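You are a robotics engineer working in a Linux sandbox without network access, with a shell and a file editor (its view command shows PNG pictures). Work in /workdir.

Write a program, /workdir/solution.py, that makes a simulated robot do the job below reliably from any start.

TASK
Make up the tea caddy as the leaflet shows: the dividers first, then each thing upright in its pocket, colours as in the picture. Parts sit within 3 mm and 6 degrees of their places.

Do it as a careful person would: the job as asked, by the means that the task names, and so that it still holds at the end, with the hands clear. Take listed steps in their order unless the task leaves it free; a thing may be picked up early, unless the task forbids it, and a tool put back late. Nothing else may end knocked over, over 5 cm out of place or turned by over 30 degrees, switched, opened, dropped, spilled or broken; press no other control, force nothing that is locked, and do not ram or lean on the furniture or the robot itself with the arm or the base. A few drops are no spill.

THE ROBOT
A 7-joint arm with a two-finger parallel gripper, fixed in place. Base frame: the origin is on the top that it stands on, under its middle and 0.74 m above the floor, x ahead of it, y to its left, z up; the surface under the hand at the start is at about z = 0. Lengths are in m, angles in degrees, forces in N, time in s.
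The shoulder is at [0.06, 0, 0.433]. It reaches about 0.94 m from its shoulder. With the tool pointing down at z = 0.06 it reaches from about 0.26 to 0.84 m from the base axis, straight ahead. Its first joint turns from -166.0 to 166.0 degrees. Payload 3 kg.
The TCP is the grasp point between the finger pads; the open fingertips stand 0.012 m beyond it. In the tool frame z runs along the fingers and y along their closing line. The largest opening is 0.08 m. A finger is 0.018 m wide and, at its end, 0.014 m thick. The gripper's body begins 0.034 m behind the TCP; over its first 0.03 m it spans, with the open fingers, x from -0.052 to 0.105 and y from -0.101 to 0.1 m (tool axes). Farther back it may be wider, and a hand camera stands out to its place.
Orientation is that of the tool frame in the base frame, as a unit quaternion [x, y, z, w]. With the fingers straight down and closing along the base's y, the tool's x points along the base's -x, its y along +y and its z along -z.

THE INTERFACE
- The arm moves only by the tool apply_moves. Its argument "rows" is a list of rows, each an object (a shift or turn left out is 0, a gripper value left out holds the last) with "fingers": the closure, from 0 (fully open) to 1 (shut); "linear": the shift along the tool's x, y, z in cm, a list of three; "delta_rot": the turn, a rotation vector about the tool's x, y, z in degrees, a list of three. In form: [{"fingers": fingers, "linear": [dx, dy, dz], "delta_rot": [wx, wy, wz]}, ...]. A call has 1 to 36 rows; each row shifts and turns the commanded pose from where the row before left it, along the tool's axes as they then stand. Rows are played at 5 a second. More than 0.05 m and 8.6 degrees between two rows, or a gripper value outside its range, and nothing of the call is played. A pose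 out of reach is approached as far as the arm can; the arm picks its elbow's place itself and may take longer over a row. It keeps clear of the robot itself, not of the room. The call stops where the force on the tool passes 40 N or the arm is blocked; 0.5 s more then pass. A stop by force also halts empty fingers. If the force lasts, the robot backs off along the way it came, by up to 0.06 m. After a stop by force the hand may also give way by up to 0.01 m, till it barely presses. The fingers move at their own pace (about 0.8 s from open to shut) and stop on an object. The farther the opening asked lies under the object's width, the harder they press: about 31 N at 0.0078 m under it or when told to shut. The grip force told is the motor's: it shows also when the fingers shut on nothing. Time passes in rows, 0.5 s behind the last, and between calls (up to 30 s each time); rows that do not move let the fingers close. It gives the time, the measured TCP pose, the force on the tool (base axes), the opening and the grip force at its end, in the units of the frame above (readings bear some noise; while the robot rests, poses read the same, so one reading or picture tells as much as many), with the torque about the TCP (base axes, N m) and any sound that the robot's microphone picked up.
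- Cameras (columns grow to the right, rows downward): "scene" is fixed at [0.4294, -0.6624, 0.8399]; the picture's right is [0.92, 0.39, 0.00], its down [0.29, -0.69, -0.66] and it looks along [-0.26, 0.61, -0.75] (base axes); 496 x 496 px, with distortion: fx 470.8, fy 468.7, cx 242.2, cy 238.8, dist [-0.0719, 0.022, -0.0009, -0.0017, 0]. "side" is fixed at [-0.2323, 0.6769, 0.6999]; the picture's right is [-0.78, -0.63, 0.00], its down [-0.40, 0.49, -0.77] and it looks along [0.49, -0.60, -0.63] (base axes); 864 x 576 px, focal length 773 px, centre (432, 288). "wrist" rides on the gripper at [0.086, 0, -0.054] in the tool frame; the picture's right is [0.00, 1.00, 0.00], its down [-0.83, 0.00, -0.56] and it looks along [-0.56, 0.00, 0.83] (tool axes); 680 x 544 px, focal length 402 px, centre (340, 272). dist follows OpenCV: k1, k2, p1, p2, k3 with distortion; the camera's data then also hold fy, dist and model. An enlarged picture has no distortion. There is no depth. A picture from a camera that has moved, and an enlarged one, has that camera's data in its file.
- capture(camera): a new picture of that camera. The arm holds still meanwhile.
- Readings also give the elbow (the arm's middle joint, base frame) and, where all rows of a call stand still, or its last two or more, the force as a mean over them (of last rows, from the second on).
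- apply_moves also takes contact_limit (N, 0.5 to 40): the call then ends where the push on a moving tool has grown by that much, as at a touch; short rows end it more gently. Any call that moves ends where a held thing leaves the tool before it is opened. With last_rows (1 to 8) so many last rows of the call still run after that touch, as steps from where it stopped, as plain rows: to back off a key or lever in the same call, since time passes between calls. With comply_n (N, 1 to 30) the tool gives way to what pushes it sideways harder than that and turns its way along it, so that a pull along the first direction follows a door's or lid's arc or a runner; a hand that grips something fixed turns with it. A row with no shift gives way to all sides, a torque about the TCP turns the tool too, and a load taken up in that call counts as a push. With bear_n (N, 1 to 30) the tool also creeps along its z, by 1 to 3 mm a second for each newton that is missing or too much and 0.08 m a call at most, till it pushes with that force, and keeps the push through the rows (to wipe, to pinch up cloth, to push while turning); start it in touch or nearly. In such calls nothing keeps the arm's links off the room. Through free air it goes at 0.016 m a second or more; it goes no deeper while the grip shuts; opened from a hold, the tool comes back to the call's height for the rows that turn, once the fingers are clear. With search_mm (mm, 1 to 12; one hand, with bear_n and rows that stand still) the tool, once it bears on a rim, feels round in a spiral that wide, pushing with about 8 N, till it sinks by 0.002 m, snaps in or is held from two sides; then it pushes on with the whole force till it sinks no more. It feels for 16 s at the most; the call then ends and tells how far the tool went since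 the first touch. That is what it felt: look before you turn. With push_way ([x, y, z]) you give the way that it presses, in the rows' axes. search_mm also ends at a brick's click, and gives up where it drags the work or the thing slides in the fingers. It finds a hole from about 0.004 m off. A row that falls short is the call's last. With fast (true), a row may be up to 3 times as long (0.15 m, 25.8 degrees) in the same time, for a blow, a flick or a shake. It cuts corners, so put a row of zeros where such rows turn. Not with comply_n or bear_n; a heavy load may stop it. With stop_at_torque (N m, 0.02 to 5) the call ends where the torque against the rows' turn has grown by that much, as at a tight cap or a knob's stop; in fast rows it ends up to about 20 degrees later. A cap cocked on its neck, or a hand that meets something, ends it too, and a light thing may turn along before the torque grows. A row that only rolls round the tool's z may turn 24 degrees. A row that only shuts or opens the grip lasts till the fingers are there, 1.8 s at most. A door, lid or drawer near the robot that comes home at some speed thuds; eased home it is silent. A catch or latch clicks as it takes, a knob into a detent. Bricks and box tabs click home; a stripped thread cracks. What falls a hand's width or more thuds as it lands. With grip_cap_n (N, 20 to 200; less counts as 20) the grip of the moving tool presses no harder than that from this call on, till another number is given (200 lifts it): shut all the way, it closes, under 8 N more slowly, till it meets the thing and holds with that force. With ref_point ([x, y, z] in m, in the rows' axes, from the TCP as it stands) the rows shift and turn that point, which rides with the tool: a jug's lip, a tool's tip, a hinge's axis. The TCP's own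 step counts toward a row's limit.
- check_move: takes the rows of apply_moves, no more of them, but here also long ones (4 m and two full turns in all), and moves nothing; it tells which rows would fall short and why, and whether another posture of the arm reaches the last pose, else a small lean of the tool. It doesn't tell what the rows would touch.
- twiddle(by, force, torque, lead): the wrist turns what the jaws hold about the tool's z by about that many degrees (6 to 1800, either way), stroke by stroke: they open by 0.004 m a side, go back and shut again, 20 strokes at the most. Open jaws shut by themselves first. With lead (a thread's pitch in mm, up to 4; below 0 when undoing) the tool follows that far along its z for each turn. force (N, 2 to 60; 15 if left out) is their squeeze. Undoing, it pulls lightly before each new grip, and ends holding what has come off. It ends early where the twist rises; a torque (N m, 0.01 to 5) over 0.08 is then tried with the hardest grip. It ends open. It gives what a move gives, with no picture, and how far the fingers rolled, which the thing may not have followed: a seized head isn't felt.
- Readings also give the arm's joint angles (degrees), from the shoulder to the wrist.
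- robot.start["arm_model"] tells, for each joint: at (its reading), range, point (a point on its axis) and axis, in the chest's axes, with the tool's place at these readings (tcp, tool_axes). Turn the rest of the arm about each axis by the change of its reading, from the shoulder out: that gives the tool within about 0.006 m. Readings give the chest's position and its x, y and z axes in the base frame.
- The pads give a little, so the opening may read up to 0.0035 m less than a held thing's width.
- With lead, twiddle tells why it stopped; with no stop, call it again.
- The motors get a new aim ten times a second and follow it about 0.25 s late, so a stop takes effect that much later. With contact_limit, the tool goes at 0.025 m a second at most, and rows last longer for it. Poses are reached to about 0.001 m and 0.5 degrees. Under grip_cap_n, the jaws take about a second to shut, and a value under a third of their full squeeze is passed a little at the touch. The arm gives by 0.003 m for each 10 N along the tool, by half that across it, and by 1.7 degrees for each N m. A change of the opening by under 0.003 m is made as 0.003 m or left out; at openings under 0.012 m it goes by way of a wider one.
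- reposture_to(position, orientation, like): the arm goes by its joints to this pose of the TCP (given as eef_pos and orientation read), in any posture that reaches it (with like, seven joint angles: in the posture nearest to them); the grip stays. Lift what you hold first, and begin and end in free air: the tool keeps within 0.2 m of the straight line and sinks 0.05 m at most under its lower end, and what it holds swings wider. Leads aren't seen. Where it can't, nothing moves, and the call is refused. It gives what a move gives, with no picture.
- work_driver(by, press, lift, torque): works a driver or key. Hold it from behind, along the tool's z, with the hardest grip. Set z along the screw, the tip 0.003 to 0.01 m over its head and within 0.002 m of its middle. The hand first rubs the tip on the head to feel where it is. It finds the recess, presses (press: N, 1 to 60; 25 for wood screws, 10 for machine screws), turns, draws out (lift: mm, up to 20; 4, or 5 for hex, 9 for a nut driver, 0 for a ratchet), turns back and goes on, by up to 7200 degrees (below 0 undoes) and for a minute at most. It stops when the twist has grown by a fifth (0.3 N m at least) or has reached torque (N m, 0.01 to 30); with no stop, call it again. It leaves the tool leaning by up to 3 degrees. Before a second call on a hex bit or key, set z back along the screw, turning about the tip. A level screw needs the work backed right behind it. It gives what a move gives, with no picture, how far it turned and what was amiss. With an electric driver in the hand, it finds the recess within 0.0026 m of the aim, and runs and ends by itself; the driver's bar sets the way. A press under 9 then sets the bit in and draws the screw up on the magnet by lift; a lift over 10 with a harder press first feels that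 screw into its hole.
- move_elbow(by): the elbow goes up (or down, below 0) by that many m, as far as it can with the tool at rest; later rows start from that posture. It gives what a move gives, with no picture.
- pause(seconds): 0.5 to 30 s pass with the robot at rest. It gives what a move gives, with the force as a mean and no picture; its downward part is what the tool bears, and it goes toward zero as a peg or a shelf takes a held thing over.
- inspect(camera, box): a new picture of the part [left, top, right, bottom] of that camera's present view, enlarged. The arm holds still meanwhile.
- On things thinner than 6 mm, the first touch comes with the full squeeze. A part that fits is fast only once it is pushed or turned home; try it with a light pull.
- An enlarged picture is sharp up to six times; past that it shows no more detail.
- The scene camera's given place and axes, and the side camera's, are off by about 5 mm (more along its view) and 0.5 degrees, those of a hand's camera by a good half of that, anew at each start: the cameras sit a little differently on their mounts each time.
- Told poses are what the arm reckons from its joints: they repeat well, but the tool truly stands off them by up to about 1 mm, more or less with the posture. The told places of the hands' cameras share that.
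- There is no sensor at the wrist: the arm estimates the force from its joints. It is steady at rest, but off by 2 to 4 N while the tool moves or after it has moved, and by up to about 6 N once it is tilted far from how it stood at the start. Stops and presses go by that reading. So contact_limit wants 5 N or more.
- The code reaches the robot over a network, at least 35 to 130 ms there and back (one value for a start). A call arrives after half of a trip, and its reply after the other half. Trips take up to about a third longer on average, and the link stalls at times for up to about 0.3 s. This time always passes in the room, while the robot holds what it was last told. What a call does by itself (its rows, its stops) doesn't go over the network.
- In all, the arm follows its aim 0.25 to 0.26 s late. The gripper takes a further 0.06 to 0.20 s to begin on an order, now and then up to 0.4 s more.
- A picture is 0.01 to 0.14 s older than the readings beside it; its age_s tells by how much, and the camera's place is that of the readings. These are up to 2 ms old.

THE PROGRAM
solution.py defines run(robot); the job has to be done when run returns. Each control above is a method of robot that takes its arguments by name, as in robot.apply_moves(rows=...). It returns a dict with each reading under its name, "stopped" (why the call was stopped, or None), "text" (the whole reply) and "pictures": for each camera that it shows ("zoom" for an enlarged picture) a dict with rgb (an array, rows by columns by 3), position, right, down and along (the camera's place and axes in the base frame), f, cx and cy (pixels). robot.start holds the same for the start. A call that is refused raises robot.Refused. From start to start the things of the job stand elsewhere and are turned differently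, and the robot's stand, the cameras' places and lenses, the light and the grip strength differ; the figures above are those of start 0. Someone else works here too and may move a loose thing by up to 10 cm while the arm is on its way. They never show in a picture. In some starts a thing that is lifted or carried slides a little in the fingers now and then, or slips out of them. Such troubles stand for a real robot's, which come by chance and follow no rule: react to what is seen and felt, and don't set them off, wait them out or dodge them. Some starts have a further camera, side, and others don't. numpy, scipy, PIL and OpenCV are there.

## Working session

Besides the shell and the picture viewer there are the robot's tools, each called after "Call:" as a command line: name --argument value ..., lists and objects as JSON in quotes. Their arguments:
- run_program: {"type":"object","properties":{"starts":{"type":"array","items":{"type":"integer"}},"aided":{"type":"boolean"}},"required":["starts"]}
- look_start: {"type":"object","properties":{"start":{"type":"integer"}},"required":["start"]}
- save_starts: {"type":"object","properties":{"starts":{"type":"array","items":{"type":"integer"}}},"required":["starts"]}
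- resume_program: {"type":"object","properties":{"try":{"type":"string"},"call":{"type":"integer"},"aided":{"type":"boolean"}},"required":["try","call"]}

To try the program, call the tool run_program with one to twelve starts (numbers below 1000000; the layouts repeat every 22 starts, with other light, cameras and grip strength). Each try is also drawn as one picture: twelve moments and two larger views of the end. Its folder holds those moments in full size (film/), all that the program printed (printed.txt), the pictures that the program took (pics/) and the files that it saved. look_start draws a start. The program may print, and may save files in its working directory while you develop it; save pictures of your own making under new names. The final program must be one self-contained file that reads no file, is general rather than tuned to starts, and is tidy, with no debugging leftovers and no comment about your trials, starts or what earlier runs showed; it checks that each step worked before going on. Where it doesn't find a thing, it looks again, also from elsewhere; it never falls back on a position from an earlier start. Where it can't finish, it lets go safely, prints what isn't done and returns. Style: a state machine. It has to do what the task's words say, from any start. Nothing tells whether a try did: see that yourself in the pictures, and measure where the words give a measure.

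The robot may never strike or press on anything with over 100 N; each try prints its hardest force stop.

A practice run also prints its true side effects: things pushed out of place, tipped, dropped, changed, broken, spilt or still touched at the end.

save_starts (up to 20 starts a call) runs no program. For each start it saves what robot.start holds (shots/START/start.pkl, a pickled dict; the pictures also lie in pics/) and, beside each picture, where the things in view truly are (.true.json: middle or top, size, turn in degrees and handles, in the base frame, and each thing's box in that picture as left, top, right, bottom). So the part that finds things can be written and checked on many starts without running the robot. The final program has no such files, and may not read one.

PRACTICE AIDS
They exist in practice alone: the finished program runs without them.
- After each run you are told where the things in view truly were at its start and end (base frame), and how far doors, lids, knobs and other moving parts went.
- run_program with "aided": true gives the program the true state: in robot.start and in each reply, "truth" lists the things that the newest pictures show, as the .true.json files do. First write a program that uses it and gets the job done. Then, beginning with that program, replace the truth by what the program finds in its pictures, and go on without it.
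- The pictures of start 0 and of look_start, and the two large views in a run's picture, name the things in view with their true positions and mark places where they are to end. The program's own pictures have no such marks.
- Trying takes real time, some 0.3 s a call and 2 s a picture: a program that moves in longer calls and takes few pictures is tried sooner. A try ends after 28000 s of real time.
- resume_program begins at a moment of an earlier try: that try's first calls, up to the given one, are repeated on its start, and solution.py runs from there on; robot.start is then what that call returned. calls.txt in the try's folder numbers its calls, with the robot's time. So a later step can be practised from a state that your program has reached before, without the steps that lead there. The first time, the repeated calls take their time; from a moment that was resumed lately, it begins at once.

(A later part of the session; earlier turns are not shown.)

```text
truly, at the end (base frame, m): tea caddy middle [0.28, 0.163, 0.016], turned -88.0 degrees; long divider middle [0.287, 0.163, 0.021], turned 92.0 degrees; sugar pot lid middle [0.253, 0.162, 0.057], turned -88.0 degrees; short divider middle [0.282, 0.105, 0.021], turned 2.0 degrees; short divider middle [0.278, 0.22, 0.021], turned 2.0 degrees; purple coffee pod middle [0.315, 0.164, 0.044], turned -160.0 degrees; gold coffee pod middle [0.315, 0.199, 0.044], turned -73.0 degrees; teal coffee pod middle [0.316, 0.13, 0.044], turned -50.0 degrees; sugar pot middle [0.253, 0.162, 0.03], turned -88.0 degrees; pod block middle [0.315, 0.164, 0.027], turned -88.0 degrees; tea cup middle [0.25, 0.255, 0.041], turned 142.0 degrees; tea cup middle [0.255, 0.07, 0.041], turned -110.0 degrees; mint tea carton middle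 [0.317, 0.088, 0.042], turned -88.0 degrees; breakfast tea carton middle [0.312, 0.273, 0.042], turned 91.0 degrees; camomile tea carton middle [0.312, 0.24, 0.042], turned -88.0 degrees; jasmine tea carton middle [0.317, 0.056, 0.042], turned -89.0 degrees
                                                                                                                                                                                                                                                                                                                                                                                                                                                                              
                                                                                                                                                                                                                                                                                                                                                                                                                                                                                                                                                                                                                                                                                                                                                                                                                                                                                                                                                                                                                                                                                                                                                                                                                                                                                                                                                                                                                                                                                                                                                                                                                                                                                                                                              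                                                                                                                                                                                                                                                                                                                                 

END calls 545 pics 190 t=734 cpu=90

start 113: the program ran to its end; ended at 735 s after 554 calls; force stops 0; side effects: none; picture: runs/027_start113/film.png
truly, at the start (base frame, m): tea caddy middle [0.319, 0.0, 0.016], turned 89.0 degrees; long divider middle [0.39, 0.305, 0.015], turned -90.0 degrees; sugar pot lid middle [0.31, 0.235, 0.018], turned -90.0 degrees; short divider middle [0.34, 0.37, 0.015], turned -90.0 degrees; short divider middle [0.29, 0.37, 0.015], turned -90.0 degrees; purple coffee pod middle [0.202, -0.383, 0.02], turned -84.0 degrees; gold coffee pod middle [0.113, -0.329, 0.016], turned 32.0 degrees; teal coffee pod middle [0.262, -0.403, 0.02], turned -166.0 degrees; sugar pot middle [0.21, 0.235, 0.024], turned -90.0 degrees; pod block middle [0.21, 0.367, 0.021], turned -90.0 degrees; tea cup middle [0.284, -0.197, 0.035], turned -169.0 degrees; tea cup middle [0.273, -0.31, 0.035], turned -90.0 degrees; mint tea carton middle [0.37, -0.401, 0.036], turned -90.0 degrees; breakfast tea carton middle [0.37, -0.337, 0.036], turned -90.0 degrees; camomile tea carton middle [0.37, -0.209, 0.036], turned -90.0 degrees; jasmine tea carton middle [0.37, -0.273, 0.036], turned -90.0 degrees
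truly, at the end (base frame, m): tea caddy middle [0.318, -0.003, 0.016], turned 90.0 degrees; long divider middle [0.311, -0.003, 0.021], turned -90.0 degrees; sugar pot lid middle [0.346, -0.003, 0.057], turned -90.0 degrees; short divider middle [0.318, -0.061, 0.021], turned 179.0 degrees; short divider middle [0.319, 0.055, 0.021], turned 180.0 degrees; purple coffee pod middle [0.284, -0.003, 0.044], turned -69.0 degrees; gold coffee pod middle [0.284, -0.039, 0.044], turned 151.0 degrees; teal coffee pod middle [0.284, 0.032, 0.044], turned 133.0 degrees; sugar pot middle [0.346, -0.003, 0.03], turned -90.0 degrees; pod block middle [0.284, -0.003, 0.027], turned -90.0 degrees; tea cup middle [0.346, -0.096, 0.041], turned -140.0 degrees; tea cup middle [0.346, 0.09, 0.041], turned -60.0 degrees; mint tea carton middle [0.285, 0.074, 0.042], turned -91.0 degrees; breakfast tea carton middle [0.283, -0.111, 0.042], turned -90.0 degrees; camomile tea carton middle [0.283, -0.079, 0.042], turned -90.0 degrees; jasmine tea carton middle [0.285, 0.106, 0.042], turned -91.0 degrees
                                                                                                                                                                                                                                                                                                                                                                                                                                                                              
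                                                                                                                                                                                                                                                                                                                                                                                                                                                                                                                                                                                                                                                                                                                                                                                                                                                                                                                                                                                                                                                                                                                                                                                                                                                                                                                                                                                                                                                                                                                                                                                                                                                                                                                                                                                                                                                                                                                                                                                                                                                                               

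END calls 554 pics 198 t=735 cpu=98

start 114: the program ran to its end; ended at 801 s after 611 calls; force stops 0; side effects: none; picture: runs/027_start114/film.png
truly, at the start (base frame, m): tea caddy middle [0.295, 0.043, 0.016], turned -83.0 degrees; long divider middle [0.39, 0.355, 0.015], turned -90.0 degrees; sugar pot lid middle [0.308, 0.273, 0.018], turned -177.0 degrees; short divider middle [0.34, 0.42, 0.015], turned -90.0 degrees; short divider middle [0.29, 0.42, 0.015], turned -90.0 degrees; purple coffee pod middle [0.19, -0.255, 0.02], turned -90.0 degrees; gold coffee pod middle [0.271, -0.351, 0.02], turned -65.0 degrees; teal coffee pod middle [0.113, -0.303, 0.016], turned 11.0 degrees; sugar pot middle [0.21, 0.285, 0.024], turned -90.0 degrees; pod block middle [0.21, 0.417, 0.021], turned -90.0 degrees; tea cup middle [0.273, -0.17, 0.035], turned -90.0 degrees; tea cup middle [0.261, -0.241, 0.035], turned -5.0 degrees; mint tea carton middle [0.373, -0.34, 0.036], turned -123.0 degrees; breakfast tea carton middle [0.206, -0.336, 0.036], turned 31.0 degrees; camomile tea carton middle [0.37, -0.159, 0.036], turned -90.0 degrees; jasmine tea carton middle [0.37, -0.223, 0.036], turned -90.0 degrees
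truly, at the end (base frame, m): tea caddy middle [0.295, 0.046, 0.016], turned -83.0 degrees; long divider middle [0.302, 0.046, 0.021], turned -83.0 degrees; sugar pot lid middle [0.268, 0.042, 0.057], turned -83.0 degrees; short divider middle [0.288, 0.103, 0.021], turned 7.0 degrees; short divider middle [0.302, -0.012, 0.021], turned 8.0 degrees; purple coffee pod middle [0.33, 0.051, 0.044], turned 0.0 degrees; gold coffee pod middle [0.325, 0.086, 0.044], turned 98.0 degrees; teal coffee pod middle [0.334, 0.016, 0.044], turned 94.0 degrees; sugar pot middle [0.268, 0.043, 0.03], turned 97.0 degrees; pod block middle [0.33, 0.051, 0.027], turned -83.0 degrees; tea cup middle [0.256, 0.135, 0.041], turned -8.0 degrees; tea cup middle [0.28, -0.049, 0.041], turned 17.0 degrees; mint tea carton middle [0.339, -0.025, 0.042], turned 97.0 degrees; breakfast tea carton middle [0.316, 0.159, 0.042], turned 97.0 degrees; camomile tea carton middle [0.321, 0.127, 0.042], turned 98.0 degrees; jasmine tea carton middle [0.343, -0.057, 0.042], turned -83.0 degrees
                                                                                                                                                                                                                                                                                                                                                                                                                                                                              
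                                                                                                                                                                                                                                                                                                                                                                                                                                                                                                                                                                                                                                                                                                                                                                                                                                                                                                                                                                                                                                                                                                                                                                                                                                                                                                                                                                                                                                                                                                                                                                                                                                                                                                                                                                                                                                                                                                                                                                                                                                                                               

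END calls 611 pics 226 t=801 cpu=99

start 115: the program ran to its end; ended at 693 s after 503 calls; force stops 0; side effects: none; picture: runs/027_start115/film.png
truly, at the start (base frame, m): tea caddy middle [0.262, 0.106, 0.016], turned -86.0 degrees; long divider middle [0.39, 0.405, 0.015], turned -90.0 degrees; sugar pot lid middle [0.31, 0.335, 0.018], turned -90.0 degrees; short divider middle [0.34, 0.47, 0.015], turned -90.0 degrees; short divider middle [0.29, 0.47, 0.015], turned -90.0 degrees; purple coffee pod middle [0.294, -0.307, 0.02], turned -5.0 degrees; gold coffee pod middle [0.123, -0.25, 0.016], turned 85.0 degrees; teal coffee pod middle [0.195, -0.303, 0.02], turned -80.0 degrees; sugar pot middle [0.21, 0.335, 0.024], turned -90.0 degrees; pod block middle [0.21, 0.467, 0.021], turned -90.0 degrees; tea cup middle [0.273, -0.12, 0.035], turned -90.0 degrees; tea cup middle [0.273, -0.21, 0.035], turned -90.0 degrees; mint tea carton middle [0.37, -0.301, 0.036], turned -90.0 degrees; breakfast tea carton middle [0.352, -0.235, 0.036], turned 67.0 degrees; camomile tea carton middle [0.37, -0.109, 0.036], turned -90.0 degrees; jasmine tea carton middle [0.37, -0.173, 0.036], turned -90.0 degrees
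truly, at the end (base frame, m): tea caddy middle [0.262, 0.106, 0.016], turned -86.0 degrees; long divider middle [0.27, 0.107, 0.021], turned 94.0 degrees; sugar pot lid middle [0.237, 0.105, 0.057], turned -86.0 degrees; short divider middle [0.258, 0.165, 0.021], turned 4.0 degrees; short divider middle [0.266, 0.049, 0.021], turned 4.0 degrees; purple coffee pod middle [0.297, 0.11, 0.044], turned -17.0 degrees; gold coffee pod middle [0.296, 0.146, 0.044], turned -167.0 degrees; teal coffee pod middle [0.299, 0.075, 0.044], turned -60.0 degrees; sugar pot middle [0.236, 0.105, 0.03], turned -86.0 degrees; pod block middle [0.297, 0.11, 0.027], turned -86.0 degrees; tea cup middle [0.228, 0.197, 0.041], turned -101.0 degrees; tea cup middle [0.241, 0.013, 0.041], turned -146.0 degrees; mint tea carton middle [0.302, 0.033, 0.042], turned -86.0 degrees; breakfast tea carton middle [0.29, 0.218, 0.042], turned 94.0 degrees; camomile tea carton middle [0.292, 0.186, 0.042], turned -86.0 degrees; jasmine tea carton middle [0.304, 0.001, 0.042], turned -86.0 degrees
                                                                                                                                                                                                                                                                                                                                                                                                                                                                             
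                                                                                                                                                                                                                                                                                                                                                                                                                                                                                                                                                                                                                                                                                                                                                                                                                                                                                                                                                                                                                                                                                                                                                                                                                                                                                                                                                                                                                                                                                                                                                                                                                                                                                                                                                                                                                                                                                                                                                                                                                                                                               

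END calls 503 pics 177 t=692 cpu=108

start 116: the program ran to its end; ended at 755 s after 537 calls; force stops 0; side effects: none; picture: runs/027_start116/film.png
truly, at the start (base frame, m): tea caddy middle [0.261, -0.252, 0.016], turned -92.0 degrees; long divider middle [0.39, 0.055, 0.015], turned -90.0 degrees; sugar pot lid middle [0.31, -0.015, 0.018], turned -90.0 degrees; short divider middle [0.34, 0.12, 0.015], turned -90.0 degrees; short divider middle [0.29, 0.12, 0.015], turned -90.0 degrees; purple coffee pod middle [0.19, -0.555, 0.02], turned -90.0 degrees; gold coffee pod middle [0.19, -0.655, 0.02], turned -90.0 degrees; teal coffee pod middle [0.118, -0.678, 0.016], turned 148.0 degrees; sugar pot middle [0.21, -0.015, 0.024], turned -90.0 degrees; pod block middle [0.21, 0.117, 0.021], turned -90.0 degrees; tea cup middle [0.229, -0.449, 0.035], turned 92.0 degrees; tea cup middle [0.273, -0.56, 0.035], turned -90.0 degrees; mint tea carton middle [0.347, -0.644, 0.036], turned 22.0 degrees; breakfast tea carton middle [0.257, -0.629, 0.036], turned 69.0 degrees; camomile tea carton middle [0.37, -0.459, 0.036], turned -90.0 degrees; jasmine tea carton middle [0.37, -0.523, 0.036], turned -90.0 degrees
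truly, at the end (base frame, m): tea caddy middle [0.292, -0.252, 0.016], turned -91.0 degrees; long divider middle [0.299, -0.253, 0.021], turned -91.0 degrees; sugar pot lid middle [0.265, -0.252, 0.057], turned -91.0 degrees; short divider middle [0.294, -0.195, 0.021], turned -1.0 degrees; short divider middle [0.291, -0.31, 0.021], turned -1.0 degrees; purple coffee pod middle [0.327, -0.253, 0.044], turned -76.0 degrees; gold coffee pod middle [0.328, -0.219, 0.044], turned 88.0 degrees; teal coffee pod middle [0.326, -0.289, 0.044], turned -123.0 degrees; sugar pot middle [0.265, -0.252, 0.03], turned 89.0 degrees; pod block middle [0.326, -0.253, 0.027], turned 89.0 degrees; tea cup middle [0.267, -0.159, 0.041], turned -14.0 degrees; tea cup middle [0.264, -0.345, 0.041], turned -137.0 degrees; mint tea carton middle [0.325, -0.329, 0.042], turned -91.0 degrees; breakfast tea carton middle [0.329, -0.145, 0.042], turned 89.0 degrees; camomile tea carton middle [0.329, -0.177, 0.042], turned -91.0 degrees; jasmine tea carton middle [0.325, -0.361, 0.042], turned -91.0 degrees
                                                                                                                                                                                                                                                                                                                                                                                                                                                                              
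                                                                                                                                                                                                                                                                                                                                                                                                                                                                                                                                                                                                                                                                                                                                                                                                                                                                                                                                                                                                                                                                                                                                                                                                                                                                                                                                                                                                                                                                                                                                                                                                                                                                                                                                                                                                                                                                                                                                                                                                                                                                               

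END calls 537 pics 192 t=755 cpu=88

start 117: the program ran to its end; ended at 649 s after 489 calls; force stops 0; side effects: none; picture: runs/027_start117/film.png
truly, at the start (base frame, m): tea caddy middle [0.284, 0.155, 0.016], turned -92.0 degrees; long divider middle [0.39, 0.455, 0.015], turned -90.0 degrees; sugar pot lid middle [0.31, 0.385, 0.018], turned -90.0 degrees; short divider middle [0.34, 0.52, 0.015], turned -90.0 degrees; short divider middle [0.29, 0.52, 0.015], turned -90.0 degrees; purple coffee pod middle [0.11, -0.262, 0.016], turned 129.0 degrees; gold coffee pod middle [0.317, -0.251, 0.02], turned 66.0 degrees; teal coffee pod middle [0.111, -0.169, 0.016], turned 44.0 degrees; sugar pot middle [0.21, 0.385, 0.024], turned -90.0 degrees; pod block middle [0.21, 0.517, 0.021], turned -90.0 degrees; tea cup middle [0.255, -0.066, 0.035], turned -175.0 degrees; tea cup middle [0.273, -0.16, 0.035], turned -90.0 degrees; mint tea carton middle [0.385, -0.257, 0.036], turned 31.0 degrees; breakfast tea carton middle [0.248, -0.244, 0.036], turned -98.0 degrees; camomile tea carton middle [0.37, -0.059, 0.036], turned -90.0 degrees; jasmine tea carton middle [0.37, -0.123, 0.036], turned -90.0 degrees
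truly, at the end (base frame, m): tea caddy middle [0.284, 0.155, 0.016], turned -92.0 degrees; long divider middle [0.291, 0.155, 0.021], turned -92.0 degrees; sugar pot lid middle [0.257, 0.156, 0.057], turned -92.0 degrees; short divider middle [0.281, 0.098, 0.021], turned -2.0 degrees; short divider middle [0.286, 0.213, 0.021], turned -2.0 degrees; purple coffee pod middle [0.318, 0.154, 0.044], turned -68.0 degrees; gold coffee pod middle [0.32, 0.189, 0.044], turned -161.0 degrees; teal coffee pod middle [0.317, 0.119, 0.044], turned 42.0 degrees; sugar pot middle [0.257, 0.156, 0.03], turned -92.0 degrees; pod block middle [0.319, 0.154, 0.027], turned -92.0 degrees; tea cup middle [0.259, 0.249, 0.041], turned -12.0 degrees; tea cup middle [0.253, 0.064, 0.041], turned 163.0 degrees; mint tea carton middle [0.316, 0.078, 0.042], turned -92.0 degrees; breakfast tea carton middle [0.322, 0.262, 0.042], turned -92.0 degrees; camomile tea carton middle [0.322, 0.23, 0.042], turned -92.0 degrees; jasmine tea carton middle [0.315, 0.047, 0.042], turned -92.0 degrees
                                                                                                                                                                                                                                                                                                                                                                                                                                                                              
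                                                                                                                                                                                                                                                                                                                                                                                                                                                                                                                                                                                                                                                                                                                                                                                                                                                                                                                                                                                                                                                                                                                                                                                                                                                                                                                                                                                                                                                                                                                                                                                                                                                                                                                                                                                                                                                                                                                                                                                                                                                                               

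END calls 489 pics 172 t=648 cpu=90

start 118: the program ran to its end; ended at 693 s after 524 calls; force stops 0; side effects: none; picture: runs/027_start118/film.png
truly, at the start (base frame, m): tea caddy middle [0.298, 0.151, 0.016], turned -94.0 degrees; long divider middle [0.39, 0.455, 0.015], turned -90.0 degrees; sugar pot lid middle [0.31, 0.385, 0.018], turned -90.0 degrees; short divider middle [0.34, 0.52, 0.015], turned -90.0 degrees; short divider middle [0.29, 0.52, 0.015], turned -90.0 degrees; purple coffee pod middle [0.177, -0.171, 0.02], turned 104.0 degrees; gold coffee pod middle [0.239, -0.266, 0.02], turned 85.0 degrees; teal coffee pod middle [0.114, -0.167, 0.016], turned -36.0 degrees; sugar pot middle [0.21, 0.385, 0.024], turned -90.0 degrees; pod block middle [0.21, 0.517, 0.021], turned -90.0 degrees; tea cup middle [0.273, -0.07, 0.035], turned -90.0 degrees; tea cup middle [0.273, -0.16, 0.035], turned -90.0 degrees; mint tea carton middle [0.29, -0.258, 0.036], turned 10.0 degrees; breakfast tea carton middle [0.358, -0.266, 0.036], turned 179.0 degrees; camomile tea carton middle [0.37, -0.059, 0.036], turned -90.0 degrees; jasmine tea carton middle [0.37, -0.123, 0.036], turned -90.0 degrees
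truly, at the end (base frame, m): tea caddy middle [0.298, 0.151, 0.016], turned -94.0 degrees; long divider middle [0.305, 0.151, 0.021], turned 86.0 degrees; sugar pot lid middle [0.272, 0.152, 0.057], turned -95.0 degrees; short divider middle [0.294, 0.093, 0.021], turned -4.0 degrees; short divider middle [0.302, 0.209, 0.021], turned -5.0 degrees; purple coffee pod middle [0.333, 0.148, 0.044], turned 115.0 degrees; gold coffee pod middle [0.336, 0.184, 0.044], turned 141.0 degrees; teal coffee pod middle [0.329, 0.112, 0.044], turned 110.0 degrees; sugar pot middle [0.272, 0.152, 0.03], turned -95.0 degrees; pod block middle [0.332, 0.148, 0.027], turned -94.0 degrees; tea cup middle [0.278, 0.245, 0.041], turned 26.0 degrees; tea cup middle [0.263, 0.061, 0.041], turned -19.0 degrees; mint tea carton middle [0.326, 0.073, 0.042], turned 86.0 degrees; breakfast tea carton middle [0.341, 0.256, 0.042], turned -94.0 degrees; camomile tea carton middle [0.338, 0.225, 0.042], turned -94.0 degrees; jasmine tea carton middle [0.324, 0.041, 0.042], turned 86.0 degrees
                                                                                                                                                                                                                                                                                                                                                                                                                                                                             
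                                                                                                                                                                                                                                                                                                                                                                                                                                                                                                                                                                                                                                                                                                                                                                                                                                                                                                                                                                                                                                                                                                                                                                                                                                                                                                                                                                                                                                                                                                                                                                                                                                                                                                                                                                                                                                                                                                                                                                                                                                                                               

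END calls 524 pics 185 t=693 cpu=103

start 119: the program ran to its end; ended at 626 s after 481 calls; force stops 0; side effects: none; picture: runs/027_start119/film.png
truly, at the start (base frame, m): tea caddy middle [0.315, -0.056, 0.016], turned 81.0 degrees; long divider middle [0.381, 0.274, 0.015], turned -87.0 degrees; sugar pot lid middle [0.305, 0.2, 0.018], turned -87.0 degrees; short divider middle [0.327, 0.336, 0.015], turned -87.0 degrees; short divider middle [0.277, 0.333, 0.015], turned -87.0 degrees; purple coffee pod middle [0.112, -0.423, 0.016], turned -156.0 degrees; gold coffee pod middle [0.298, -0.438, 0.02], turned 92.0 degrees; teal coffee pod middle [0.127, -0.492, 0.016], turned 158.0 degrees; sugar pot middle [0.205, 0.194, 0.024], turned -87.0 degrees; pod block middle [0.198, 0.326, 0.021], turned -87.0 degrees; tea cup middle [0.273, -0.27, 0.035], turned -90.0 degrees; tea cup middle [0.273, -0.36, 0.035], turned -90.0 degrees; mint tea carton middle [0.178, -0.409, 0.036], turned -14.0 degrees; breakfast tea carton middle [0.38, -0.434, 0.036], turned 159.0 degrees; camomile tea carton middle [0.37, -0.259, 0.036], turned -90.0 degrees; jasmine tea carton middle [0.37, -0.323, 0.036], turned -90.0 degrees
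truly, at the end (base frame, m): tea caddy middle [0.315, -0.056, 0.016], turned 81.0 degrees; long divider middle [0.308, -0.055, 0.021], turned -99.0 degrees; sugar pot lid middle [0.341, -0.061, 0.057], turned -99.0 degrees; short divider middle [0.306, -0.113, 0.021], turned 171.0 degrees; short divider middle [0.324, 0.001, 0.021], turned 171.0 degrees; purple coffee pod middle [0.282, -0.05, 0.044], turned -60.0 degrees; gold coffee pod middle [0.276, -0.087, 0.044], turned 174.0 degrees; teal coffee pod middle [0.288, -0.015, 0.044], turned -1.0 degrees; sugar pot middle [0.341, -0.061, 0.03], turned 81.0 degrees; pod block middle [0.282, -0.051, 0.027], turned -99.0 degrees; tea cup middle [0.327, -0.153, 0.041], turned -54.0 degrees; tea cup middle [0.357, 0.031, 0.041], turned -9.0 degrees; mint tea carton middle [0.293, 0.026, 0.042], turned -99.0 degrees; breakfast tea carton middle [0.264, -0.157, 0.042], turned -99.0 degrees; camomile tea carton middle [0.269, -0.126, 0.042], turned 81.0 degrees; jasmine tea carton middle [0.299, 0.057, 0.042], turned -99.0 degrees
                                                                                                                                                                                                                                                                                                                                                                                                                                                                              
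                                                                                                                                                                                                                                                                                                                                                                                                                                                                                                                                                                                                                                                                                                                                                                                                                                                                                                                                                                                                                                                                                                                                                                                                                                                                                                                                                                                                                                                                                                                                                                                                                                                                                                                                                                                                                                                                                                                                                                                                                                                                               

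END calls 481 pics 166 t=626 cpu=83

start 120: the program ran to its end; ended at 645 s after 482 calls; force stops 0; side effects: none; picture: runs/027_start120/film.png
truly, at the start (base frame, m): tea caddy middle [0.308, 0.143, 0.016], turned 95.0 degrees; long divider middle [0.388, 0.472, 0.015], turned -88.0 degrees; sugar pot lid middle [0.31, 0.4, 0.018], turned -88.0 degrees; short divider middle [0.337, 0.536, 0.015], turned -88.0 degrees; short divider middle [0.287, 0.535, 0.015], turned -88.0 degrees; purple coffee pod middle [0.19, -0.155, 0.02], turned -90.0 degrees; gold coffee pod middle [0.123, -0.268, 0.016], turned -127.0 degrees; teal coffee pod middle [0.111, -0.204, 0.016], turned -138.0 degrees; sugar pot middle [0.21, 0.398, 0.024], turned -88.0 degrees; pod block middle [0.207, 0.53, 0.021], turned -88.0 degrees; tea cup middle [0.273, -0.07, 0.035], turned -90.0 degrees; tea cup middle [0.251, -0.162, 0.035], turned -90.0 degrees; mint tea carton middle [0.3, -0.257, 0.036], turned -79.0 degrees; breakfast tea carton middle [0.37, -0.187, 0.036], turned -90.0 degrees; camomile tea carton middle [0.37, -0.059, 0.036], turned -90.0 degrees; jasmine tea carton middle [0.37, -0.123, 0.036], turned -90.0 degrees
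truly, at the end (base frame, m): tea caddy middle [0.308, 0.143, 0.016], turned 95.0 degrees; long divider middle [0.301, 0.142, 0.021], turned -85.0 degrees; sugar pot lid middle [0.335, 0.146, 0.057], turned -85.0 degrees; short divider middle [0.304, 0.201, 0.021], turned -176.0 degrees; short divider middle [0.313, 0.085, 0.021], turned -175.0 degrees; purple coffee pod middle [0.275, 0.14, 0.044], turned 49.0 degrees; gold coffee pod middle [0.276, 0.104, 0.044], turned 12.0 degrees; teal coffee pod middle [0.273, 0.176, 0.044], turned -44.0 degrees; sugar pot middle [0.335, 0.146, 0.03], turned -85.0 degrees; pod block middle [0.275, 0.14, 0.027], turned 94.0 degrees; tea cup middle [0.343, 0.052, 0.041], turned -11.0 degrees; tea cup middle [0.327, 0.237, 0.041], turned -175.0 degrees; mint tea carton middle [0.268, 0.217, 0.042], turned 94.0 degrees; breakfast tea carton middle [0.283, 0.033, 0.042], turned -85.0 degrees; camomile tea carton middle [0.28, 0.064, 0.042], turned -85.0 degrees; jasmine tea carton middle [0.265, 0.249, 0.042], turned 94.0 degrees
                                                                                                                                                                                                                                                                                                                                                                                                                                                                              
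                                                                                                                                                                                                                                                                                                                                                                                                                                                                                                                                                                                                                                                                                                                                                                                                                                                                                                                                                                                                                                                                                                                                                                                                                                                                                                                                                                                                                                                                                                                                                                                                                                                                                                                                                                                                                                                                                                                                                                                                                                                                               

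END calls 482 pics 171 t=645 cpu=94

start 121: the program ran to its end; ended at 592 s after 447 calls; force stops 0; side effects: none; picture: runs/027_start121/film.png
truly, at the start (base frame, m): tea caddy middle [0.305, 0.045, 0.016], turned -98.0 degrees; long divider middle [0.384, 0.378, 0.015], turned -88.0 degrees; sugar pot lid middle [0.306, 0.306, 0.018], turned -88.0 degrees; short divider middle [0.332, 0.442, 0.015], turned -88.0 degrees; short divider middle [0.282, 0.44, 0.015], turned -88.0 degrees; purple coffee pod middle [0.11, -0.387, 0.016], turned 54.0 degrees; gold coffee pod middle [0.19, -0.318, 0.02], turned -81.0 degrees; teal coffee pod middle [0.125, -0.253, 0.016], turned 102.0 degrees; sugar pot middle [0.207, 0.303, 0.024], turned -88.0 degrees; pod block middle [0.202, 0.435, 0.021], turned -88.0 degrees; tea cup middle [0.241, -0.166, 0.035], turned 64.0 degrees; tea cup middle [0.273, -0.26, 0.035], turned -90.0 degrees; mint tea carton middle [0.264, -0.372, 0.036], turned 85.0 degrees; breakfast tea carton middle [0.334, -0.334, 0.036], turned 176.0 degrees; camomile tea carton middle [0.37, -0.159, 0.036], turned -90.0 degrees; jasmine tea carton middle [0.37, -0.223, 0.036], turned -90.0 degrees
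truly, at the end (base frame, m): tea caddy middle [0.305, 0.045, 0.016], turned -98.0 degrees; long divider middle [0.313, 0.044, 0.021], turned -98.0 degrees; sugar pot lid middle [0.278, 0.048, 0.057], turned -97.0 degrees; short divider middle [0.314, 0.102, 0.021], turned -8.0 degrees; short divider middle [0.298, -0.012, 0.021], turned -8.0 degrees; purple coffee pod middle [0.341, 0.041, 0.044], turned -149.0 degrees; gold coffee pod middle [0.345, 0.074, 0.044], turned 1.0 degrees; teal coffee pod middle [0.335, 0.004, 0.044], turned 169.0 degrees; sugar pot middle [0.279, 0.048, 0.03], turned -98.0 degrees; pod block middle [0.34, 0.04, 0.027], turned -98.0 degrees; tea cup middle [0.291, 0.14, 0.041], turned 132.0 degrees; tea cup middle [0.265, -0.044, 0.041], turned -158.0 degrees; mint tea carton middle [0.329, -0.035, 0.042], turned 82.0 degrees; breakfast tea carton middle [0.355, 0.147, 0.042], turned -98.0 degrees; camomile tea carton middle [0.35, 0.116, 0.042], turned -97.0 degrees; jasmine tea carton middle [0.325, -0.067, 0.042], turned -98.0 degrees
                                                                                                                                                                                                                                                                                                                                                                                                                                                                              
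                                                                                                                                                                                                                                                                                                                                                                                                                                                                                                                                                                                                                                                                                                                                                                                                                                                                                                                                                                                                                                                                                                                                                                                                                                                                                                                                                                                                                                                                                                                                                                                                                                                                                                                                                                                                                                                                                                                                                                                                                                                                               

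END calls 447 pics 161 t=592 cpu=84
```

```bash
cd /workdir; python3 summ.py runs/027* | grep -v "caddy sup \[0.4" | grep -v "held sup" | grep -v "plan caddy\|SLIDE caddy" | cut -c1-170
```

```text
== runs/027_start110
   The tea caddy is made up. 
   FINAL OK worst 2.4 
   END calls 464 pics 160 t=614 cpu=88 refused 10
== runs/027_start111
   CARRY lid #394 | #395 reposture_to stopped: the held thing left the tool; the commanded pose is now the measured one z=0.1462 F=[-1.3, -0.2, 1.3] gap=0.0000
   CARRY lid #394 > lid: it slipped out of the fingers 
   FIND  #396 t=521 cpu=63
    insp right cup sup 0.76 len 315 off [ 0.36 -2.25 0.21 0.03 -0.14 0. ]
    insp right cup sup 0.52 len 196 off [ 0.36 -2.32 0.02 0.1 -0.1 0. ]
    insp right cup sup 0.69 len 315 off [ 0.37 -2.24 0.18 0.01 -0.04 0. ]
   Not in place: lid 
   FINAL BAD lid 199.0 mm 10 deg tilt 7 worst 199.0 
   END calls 470 pics 157 t=631 cpu=89 refused 17
== runs/027_start112
   right divider None  facing 0.0
   FIND  #24 t=34 cpu=22
   APPROACH purple pod #185 |  p63 purple pod sup [0.04 0.07] len 104 moved [0. 0. 0. 0.] err [74.48 13.21 -1.19] yaw 0.00 tilt 0.01/0
   APPROACH purple pod #185 > purple pod: not where it was 
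   FIND  #193 t=277 cpu=39
   INSERT yellow carton #330 circles 1.2@19.8
   plan green carton grip [ 0.  0. 65.] yaw 90 lean -0 cost 259 spot
   The tea caddy is made up. 
   FINAL OK worst 1.7 
   END calls 545 pics 190 t=734 cpu=90 refused 0
== runs/027_start113
   INSERT long divider #44 circles 1.2@7.9 1.8@7.9 2.4@7.3 3.0@6.7
   INSERT long divider #68 circles 1.2@7.5 1.8@7.5
   INSERT long divider #89 circles 1.2@8.0 1.8@8.0
   GRASP blue carton #356 | #361 apply_moves stopped: stopped in row 5: the held thing left the tool; the commanded pose is now the measured one z=0.1503 F=[-0.3, -2.3, 0
   GRASP blue carton #356 > blue carton: it did not come up 
   FIND  #362 t=472 cpu=60
   APPROACH sugar pot #424 |  p154 sugar pot sup [0.43 0.43] len 667 moved [-0.12 0. -0.32 -0.04] err [-0.13 -0.49 -1.33] yaw -0.02 tilt 0.12/0
   RELEASE sugar pot #447 |  p162 sugar pot sup [0.41 0.41] len 697 moved [0. 0. 0. 0.] err [-1.08 -0.69 -0.46] yaw -0.45 tilt 0.33/0
   APPROACH left cup #482 |  p175 left cup sup [0.44 0.44] len 417 moved [ 0.31 0.05 -0.23 -0. ] err [ 0.35 0.19 -0.85] yaw 0.00 tilt 0.08/0
   RELEASE left cup #505 |  p183 left cup sup [0.32 0.33] len 339 moved [0. 0. 0. 0.] err [-0.81 -0.79 -0.52] yaw 0.00 tilt 0.09/0
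   RELEASE right cup #538 |  p194 right cup sup [0.35 0.35] len 382 moved [0. 0. 0. 0.] err [ 1.06 -1.09 -1.45] yaw 0.00 tilt 0.22/0
    insp sugar pot sup 0.41 len 644 off [ 2.46 -0.25 0.89 -0.13 0.66 0.62]
    insp blue carton sup 0.35 len 82 off [ 0.74 -0.54 -0.04 0.23 -0.15 -0.2 ]
    insp sugar pot sup 0.42 len 639 off [ 2.44 -0.3 1.37 -0.36 0.78 0.6 ]
   The tea caddy is made up. 
   FINAL OK worst 1.8 
   END calls 554 pics 198 t=735 cpu=98 refused 5
== runs/027_start114
   right divider None  facing 0.0
   teal pod None
   FIND  #23 t=34 cpu=24
   INSERT long divider #57 circles 1.2@7.7 1.8@7.7 2.4@7.1
   INSERT long divider #80 circles 1.2@8.0
   INSERT long divider #99 circles 1.2@8.2
   INSERT long divider #117 > long divider: it does not go in 
   INSERT long divider #117 circles 1.2@7.5 1.8@7.5 2.4@6.9 3.0@6.3
   INSERT lid #507 circles 1.2@4.8
   RELEASE lid #515 |  p191 lid sup [0.77 0.77] len 379 moved [ 2.27 -1.55 0.05 0.2 ] err [-0.69 -0.78 -0.36] yaw 0.37 tilt 1.29/0
   RELEASE lid #515 > lid: not in its place 
   INSERT lid #537 circles 1.2@4.8
   RELEASE right cup #597 |  p223 right cup sup [0.44 0.44] len 378 moved [ 0.65 -0.24 0.33 -0. ] err [-1.2 -1.12 0.01] yaw 0.00 tilt 0.08/0
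    insp sugar pot sup 0.51 len 483 off [ 2.75 -0.5 -0.3 2.02 0.34 0.06]
   The tea caddy is made up. 
   FINAL OK worst 1.0 
   END calls 611 pics 226 t=801 cpu=99 refused 3
== runs/027_start115
   right divider None  facing 0.0
   pod block None
   sugar pot None
   right cup None
   FIND  #23 t=30 cpu=23
   APPROACH sugar pot #362 |  p129 sugar pot sup [0.59 0.58] len 821 moved [-0.91 0.03 -3.07 -0.03] err [ 1.17 0.68 -0.01] yaw -0.11 tilt 0.07/0
   RELEASE left cup #445 |  p158 left cup sup [0.43 0.43] len 376 moved [ 0.02 -0.05 0.02 -0. ] err [1.52 0.68 0.09] yaw 0.00 tilt 0.26/0
   RELEASE right cup #472 |  p168 right cup sup [0.45 0.45] len 366 moved [-0.67 0.58 0.66 0. ] err [0.34 0.7 0.63] yaw 0.00 tilt 0.19/0
    insp yellow carton sup 0.83 len 127 off [ 0.75 0.55 2.76 -0.46 0.11 -0.27]
    insp long divider sup 0.69 len 128 off [-0. 4.33 -0.79 -0.38 -0.13 -0.34]
    insp blue carton sup 0.26 len 73 off [-0.64 0.12 0.02 -0.02 0.05 -0.13]
    insp yellow carton sup 0.82 len 127 off [ 0.64 0.58 3.1 -0.47 0.19 -0.29]
    insp green carton sup 0.78 len 143 off [-1.93 0.6 2.94 -0.37 -0.14 -0.47]
   INSPECT  #475 > long divider: it has left its place 
    insp yellow carton sup 0.84 len 127 off [ 0.82 0.67 3.27 -0.48 0.17 -0.26]
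    insp yellow carton sup 0.63 len 127 off [ 0.69 0.75 2.99 -0.59 0.02 -0.11]
    insp yellow carton sup 0.82 len 127 off [ 0.66 0.61 3.01 -0.44 0.15 -0.31]
    insp green carton sup 0.81 len 139 off [-1.91 0.6 3. -0.33 -0.12 -0.45]
   INSPECT  #485 > yellow carton: it has left its place 
   INSPECT  #485 > green carton: it has left its place 
    insp blue carton sup 0.32 len 77 off [-0.56 0.79 0.06 -0.3 0.12 -0.16]
   Not in place: long divider, yellow carton, green carton 
   FINAL BAD gold pod 2.8 mm 0 deg tilt 0 worst 2.8 
   END calls 503 pics 177 t=692 cpu=108 refused 3
== runs/027_start116
   gold pod None
   teal pod None
   red carton None
   FIND  #23 t=30 cpu=22
   INSERT long divider #69 circles 1.2@19.8
   APPROACH right divider #117 |  p39 right divider sup [0.76 0.91] len 289 moved [-0.65 -2.6 0.24 -0.15] err [-1.14 0. -1. ] yaw -0.19 tilt 0.01/0
   INSERT right divider #136 circles 1.2@16.8 1.8@16.8 2.4@16.2 3.0@15.6
   APPROACH gold pod #224 |  p80 gold pod sup [0.92 0.93] len 96 moved [-2.27 0.15 0.33 0. ] err [-1.11 0.84 -1.36] yaw 0.00 tilt 0.02/0
   plan green carton grip [ 0.  0. 65.] yaw 270 lean -0 cost 185 spot
   The tea caddy is made up. 
   FINAL OK worst 2.0 
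   END calls 537 pics 192 t=755 cpu=88 refused 3
== runs/027_start117
   plan teal pod grip [ 0.   0.  32.2] yaw 270 lean 45 cost 440 spot
    insp lid sup 0.56 len 349 off [-0.67 -0.06 6.61 -0.14 0.12 0.18]
   The tea caddy is made up. 
   FINAL OK worst 1.8 
   END calls 489 pics 172 t=648 cpu=90 refused 6
== runs/027_start118
   APPROACH pod block #112 |  p40 pod block sup [0.06 0.11] len 532 moved [0. 0. 0. 0.] err [-29.03 -6.46 -1.3 ] yaw 0.13 tilt 0.14/0
   APPROACH pod block #112 > pod block: not where it was 
   FIND  #121 t=172 cpu=34
   plan purple pod grip [ 0.   0.  32.2] yaw 255 lean 45 cost 509 spot
   plan teal pod grip [ 0.   0.  32.2] yaw 270 lean 45 cost 439 spot
    insp sugar pot sup 0.58 len 516 off [ 1.19 2.58 -0.78 -0.47 0.39 -0.14]
    insp sugar pot sup 0.48 len 514 off [-2.84 2.64 -0.23 -0.52 -1.42 -0.11]
    insp sugar pot sup 0.61 len 514 off [ 1.08 2.55 -1.18 -0.62 0.42 -0.24]
   The tea caddy is made up. 
   FINAL OK worst 1.7 
   END calls 524 pics 185 t=693 cpu=103 refused 4
== runs/027_start119
   INSERT long divider #44 circles 1.2@19.8
   APPROACH lid #378 |  p132 lid sup [0.03 0.17] len 334 moved [0. 0. 0. 0.] err [27.4 8.66 0.12] yaw 0.44 tilt 0.05/0
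   APPROACH lid #378 > lid: not where it was 
   FIND  #386 t=504 cpu=62
   APPROACH lid #391 |  p134 lid sup [0.8 0.85] len 402 moved [-0.58 1.02 2.98 0. ] err [-2.47 1.42 -0.79] yaw 0.31 tilt 0.11/0
    insp blue carton sup 0.32 len 63 off [ 0.88 -0.46 -0.01 0.1 0.06 -0.07]
   The tea caddy is made up. 
   FINAL OK worst 1.8 
   END calls 481 pics 166 t=626 cpu=83 refused 10
== runs/027_start120
   plan right cup grip [ 0.  0. 60.] yaw 15 lean -0 cost 183 spot
    insp red carton sup 0.77 len 72 off [ 2.31 -0.04 -0.08 0.45 0.49 -0.11]
   The tea caddy is made up. 
   FINAL OK worst 2.8 
   END calls 482 pics 171 t=645 cpu=94 refused 5
== runs/027_start121
   The tea caddy is made up. 
   FINAL OK worst 1.8 
   END calls 447 pics 161 t=592 cpu=84 refused 3
```

```bash
cd /workdir && sed -n 19,62p runs/027_start113/printed.txt | grep -v REFUSED | cut -c1-175 | sed 's/  */ /g'
```

```text
 left cup [ 284.51 -196.86 2.68] -0.1 
 right cup [ 273.65 -310.65 3.37] -0.1 
CHOOSE #23 t=33 cpu=24 
 plan long divider grip [ 0. 0. 22.] yaw 360 lean -0 cost 109 
APPROACH long divider #23 t=33 cpu=24 
 p8 long divider sup [0.77 0.76] len 479 moved [ 0.15 -0.61 0.38 0.01] err [ 0.78 -0.79 -1.35] yaw 0.03 tilt 0.01/0
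 p9 long divider sup [0.81 0.8 ] len 432 moved [-0.03 0.23 0.43 0.03] err [ 0.74 -0.56 -0.93] yaw 0.06 tilt 0.02/0
GRASP long divider #31 t=69 cpu=25 
 p11 held sup [0.77 0.75] gap 4.6 d [-0.19 -0.13 0.14 -0.17 0.24 -0.08] err [ 0.84 -0.81 -0.88] yaw -0.01 tilt 0.11/0
 p12 held sup [0.78 0.8 ] gap 4.6 d [-0.06 -0.11 0.18 -0.22 0.21 -0.1 ] err [ 0.53 -0.4 -0.89] yaw -0.00 tilt 0.18/0
CARRY long divider #37 t=74 cpu=25 
ALIGN long divider #40 t=80 cpu=26 
 p13 held sup [0.74 0.85] gap 4.6 d [ 0.77 -0.05 0.88 -0.38 1.05 -0.06] err [ 0.87 -0.19 -1.5 ] yaw 0.30 tilt 0.73/0
 p13 caddy sup [0.72 0.72] len 1204 moved [-0.28 -0.63 0.09 0.07] err [ 0.54 -1.18 -1.32] yaw 0.34 tilt 0.03/0
 p14 held sup [0.76 0.81] gap 4.6 d [ 0.78 -0.03 0.88 -0.41 1.05 -0.08] err [ 0.44 -0.07 -1.24] yaw 0.31 tilt 0.31/1
 p14 caddy sup [0.65 0.65] len 952 moved [ 0.3 0.02 0.29 -0.01] err [ 0.84 -1.17 -1.03] yaw 0.33 tilt 0.03/0
INSERT long divider #44 t=84 cpu=26 
 #49 apply_moves stopped: stopped in row 7: touch z=0.0417 F=[-0.4, 0.6, -1.4] gap=0.0046
 circle 1.2 at 7.9 held [2.6 2.06 2.06 2.6 ] F [-1.5, 2.5, 6.1]
 circle 1.8 at 7.9 held [ 1.07 -0.45 -0.46 1.06] F [0.1, 3.2, -0.9]
 circle 2.4 at 7.3 held [-0.06 -0.8 -0.81 -0.07] F [-1.0, -0.2, -0.3]
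 circle 3.0 at 6.7 held [ 0.02 -0.63 -0.63 0.02] F [-0.1, -1.2, -0.2]
 p22 held sup [0.72 0.73] gap 4.6 d [ 0.06 -0.06 0.88 -0.39 -1.46 -0.05] err [ 0.24 0.57 -1.54] yaw 0.36 tilt 2.42/3
 p23 held sup [0.71 0.76] gap 4.6 d [ 0.56 -0.07 0.85 -0.35 0.42 -0.04] err [ 1.08 0.02 -1.72] yaw 0.37 tilt 0.55/3
 inserted [-0.3 -1. 85.3 -0.5 0.16 0.04] F [0.5, -0.4, -1.4]
CARRY long divider #62 t=105 cpu=27 miss 1
ALIGN long divider #64 t=107 cpu=27 miss 1
 p24 held sup [0.72 0.72] gap 4.6 d [ 0.53 -0.07 0.85 -0.34 0.42 -0.04] err [ 0.72 -0.23 -1.78] yaw 0.35 tilt 0.13/2
 p24 caddy sup [0.7 0.7] len 1208 moved [-0.29 -1.02 0.04 0.14] err [ 0.57 -1.18 -0.99] yaw 0.47 tilt 0.04/0
 p25 held sup [0.73 0.71] gap 4.6 d [ 0.56 -0.09 0.87 -0.33 0.41 -0.04] err [ 1.15 -0.09 -1.99] yaw 0.34 tilt 0.15/2
 p25 caddy sup [0.64 0.64] len 956 moved [ 0.15 0.13 0.01 -0.01] err [ 0.71 -1.05 -0.98] yaw 0.46 tilt 0.03/0
INSERT long divider #68 t=112 cpu=28 miss 1
 #73 apply_moves stopped: stopped in row 8: touch z=0.0413 F=[-0.1, 1.4, -1.5] gap=0.0046
 circle 1.2 at 7.5 held [2.21 2.68 2.69 2.22] F [0.1, 2.1, 6.4]
 circle 1.8 at 7.5 held [2.08 1.56 1.56 2.08] F [1.2, 3.3, 5.6]
 p31 held sup [0.68 0.7 ] gap 4.6 d [-0.21 -0.01 0.86 -0.49 -2.37 -0.15] err [ 1.19 -0.25 -2.34] yaw -0.44 tilt 2.72/3
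 p32 held sup [0.72 0.82] gap 4.6 d [-0.01 -0.02 0.72 -0.48 -1.56 -0.08] err [ 0.47 0.16 -1.33] yaw 0.42 tilt 1.96/3
 inserted [ 0.28 -0.23 86.65 -1.93 -0.1 -0.03] F [-1.8, -0.2, -0.5]
CARRY long divider #82 t=126 cpu=28 miss 2
ALIGN long divider #85 t=130 cpu=28 miss 2
 p33 held sup [0.72 0.79] gap 4.6 d [-0.04 -0.03 0.7 -0.47 -1.56 -0.07] err [ 1.24 -0.24 -2.13] yaw 0.45 tilt 0.23/1
 p33 caddy sup [0.65 0.65] len 1213 moved [-0.22 -0.6 -0.15 0.06] err [ 0.47 -0.65 -1.13] yaw 0.52 tilt 0.04/0
 p34 held sup [0.72 0.79] gap 4.6 d [ 0.03 -0.02 0.73 -0.48 -1.57 -0.07] err [ 1.26 0.25 -1.68] yaw 0.46 tilt 0.24/1
 p34 caddy sup [0.65 0.65] len 933 moved [ 0.04 -0.15 0.12 -0.02] err [ 0.53 -0.81 -1.01] yaw 0.50 tilt 0.06/0
```

```bash
cd /workdir && sed -n 21,50p runs/027_start114/printed.txt | grep -v REFUSED | cut -c1-175 | sed 's/  */ /g'; grep -h -A3 "^INSERT long" runs/02[67]*/printed.txt | grep -h "stopped" | cut -c1-120
```

```text
CHOOSE #23 t=34 cpu=24 
FIND #23 t=34 cpu=24 
CHOOSE #36 t=71 cpu=25 
 plan long divider grip [ 0. 0. 22.] yaw 360 lean -0 cost 123 
APPROACH long divider #36 t=71 cpu=26 
 p12 long divider sup [0.79 0.81] len 487 moved [ 0.06 -0.43 0.26 0.06] err [-1.01 -0.36 -1.15] yaw 0.07 tilt 0.01/0
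 p13 long divider sup [0.73 0.73] len 480 moved [ 0.24 -0.44 0.17 0.02] err [-0.77 -0.79 -0.97] yaw 0.09 tilt 0.02/0
GRASP long divider #44 t=86 cpu=26 
 p15 held sup [0.76 0.8 ] gap 4.5 d [ 0.1 -0.3 -0.6 0.2 -0.18 -0.01] err [-0.01 -0.99 -0.64] yaw 0.06 tilt 0.12/0
 p16 held sup [0.68 0.72] gap 4.5 d [ 0.13 -0.21 -0.59 0.22 -0.17 -0.08] err [-0.66 -1.34 -1.04] yaw 0.19 tilt 0.25/0
CARRY long divider #50 t=92 cpu=27 
ALIGN long divider #53 t=97 cpu=27 
 p17 held sup [0.63 0.76] gap 4.3 d [ 1.08 -0.04 1.42 -0.3 1.35 -0.12] err [-0.74 -1.61 -1.02] yaw 0.20 tilt 1.74/0
 p17 caddy sup [0.71 0.71] len 1229 moved [-0.28 -0.03 0.38 0.02] err [-1.36 0.21 -0.81] yaw -0.04 tilt 0.08/0
 p18 held sup [0.76 0.76] gap 4.3 d [ 1.11 -0.08 1.41 -0.3 1.34 -0.09] err [-0.73 -1.55 -1.79] yaw -0.25 tilt 0.05/2
 p18 caddy sup [0.57 0.57] len 1046 moved [-0.04 0.02 0.17 0.02] err [-1.4 0.22 -0.64] yaw -0.02 tilt 0.10/0
INSERT long divider #57 t=101 cpu=28 
 #62 apply_moves stopped: stopped in row 7: touch z=0.0429 F=[-0.7, -1.0, -0.4] gap=0.0043
 circle 1.2 at 7.7 held [2.48 2.58 2.58 2.48] F [-0.4, -1.3, 2.5]
 circle 1.8 at 7.7 held [2.5 2.48 2.48 2.5 ] F [-0.6, -1.4, 3.9]
 circle 2.4 at 7.1 held [2.32 0.42 0.4 2.3 ] F [0.2, -4.8, 2.7]
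 p25 held sup [0.7 0.7] gap 4.3 d [ 0.12 -0.03 0.99 -0.4 -1.69 -0.13] err [-0.97 -1.61 -1.53] yaw -0.04 tilt 2.94/3
 p26 held sup [0.63 0.71] gap 4.3 d [ 0.39 -0.06 1.02 -0.3 -0.7 -0.18] err [-0.98 -1.7 -1.71] yaw 0.01 tilt 2.11/4
 inserted [-0.08 0.56 83.95 2.01 0.26 0.03] F [0.1, -0.9, -2.1]
CARRY long divider #73 t=119 cpu=28 miss 1
ALIGN long divider #76 t=123 cpu=29 miss 1
 p27 held sup [0.67 0.71] gap 4.3 d [ 0.37 -0.06 1.03 -0.29 -0.7 -0.14] err [-1.37 -1.59 -0.99] yaw -0.06 tilt 0.33/2
 p27 caddy sup [0.66 0.67] len 1234 moved [-0.04 1.31 0.02 0.05] err [-1.44 -0.47 -0.62] yaw 0.03 tilt 0.11/0
 p28 held sup [0.64 0.69] gap 4.3 d [ 0.42 -0.06 1.01 -0.29 -0.71 -0.12] err [-1.1 -1.56 -1.39] yaw -0.05 tilt 0.32/2
 p28 caddy sup [0.61 0.61] len 1029 moved [-0.06 -0.08 -0.03 -0. ] err [-1.51 -0.54 -0.66] yaw 0.03 tilt 0.08/0
   #66 apply_moves stopped: stopped in row 11: touch z=0.0311 F=[0.9, 1.3, -0.3] gap=0.0046
   #61 apply_moves stopped: stopped in row 11: touch z=0.0302 F=[0.5, -0.9, 0.4] gap=0.0047
   #67 apply_moves stopped: stopped in row 12: touch z=0.0303 F=[0.8, 0.4, 0.1] gap=0.0042
   #67 apply_moves stopped: stopped in row 11: touch z=0.0306 F=[0.3, 0.7, 0.6] gap=0.0041
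   #49 apply_moves stopped: stopped in row 11: touch z=0.0340 F=[-1.4, 0.9, 0.7] gap=0.0042
   #94 apply_moves stopped: stopped in row 11: touch z=0.0303 F=[0.0, -0.7, 0.1] gap=0.0043
   #49 apply_moves stopped: stopped in row 7: touch z=0.0417 F=[-0.4, 0.6, -1.4] gap=0.0046
   #73 apply_moves stopped: stopped in row 8: touch z=0.0413 F=[-0.1, 1.4, -1.5] gap=0.0046
   #94 apply_moves stopped: stopped in row 7: touch z=0.0416 F=[0.9, 1.6, 2.2] gap=0.0046
   #115 apply_moves stopped: stopped in row 11: touch z=0.0311 F=[1.4, 1.3, 1.2] gap=0.0046
   #62 apply_moves stopped: stopped in row 7: touch z=0.0429 F=[-0.7, -1.0, -0.4] gap=0.0043
   #85 apply_moves stopped: stopped in row 7: touch z=0.0428 F=[0.8, 1.7, -1.4] gap=0.0043
   #104 apply_moves stopped: stopped in row 7: touch z=0.0429 F=[0.9, -1.2, -0.4] gap=0.0043
   #122 apply_moves stopped: stopped in row 7: touch z=0.0423 F=[-1.2, -1.1, -1.3] gap=0.0043
   #147 apply_moves stopped: stopped in row 4: touch z=0.0260 F=[0.3, 0.2, -0.3] gap=0.0043
   #174 apply_moves stopped: stopped in row 11: touch z=0.0318 F=[-1.3, 0.8, -0.8] gap=0.0043
   #79 apply_moves stopped: stopped in row 11: touch z=0.0312 F=[-0.3, -0.8, -0.8] gap=0.0042
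   #48 apply_moves stopped: stopped in row 11: touch z=0.0307 F=[-0.8, -1.3, -0.6] gap=0.0043
   #50 apply_moves stopped: stopped in row 11: touch z=0.0310 F=[1.8, 0.2, 3.2] gap=0.0042
```

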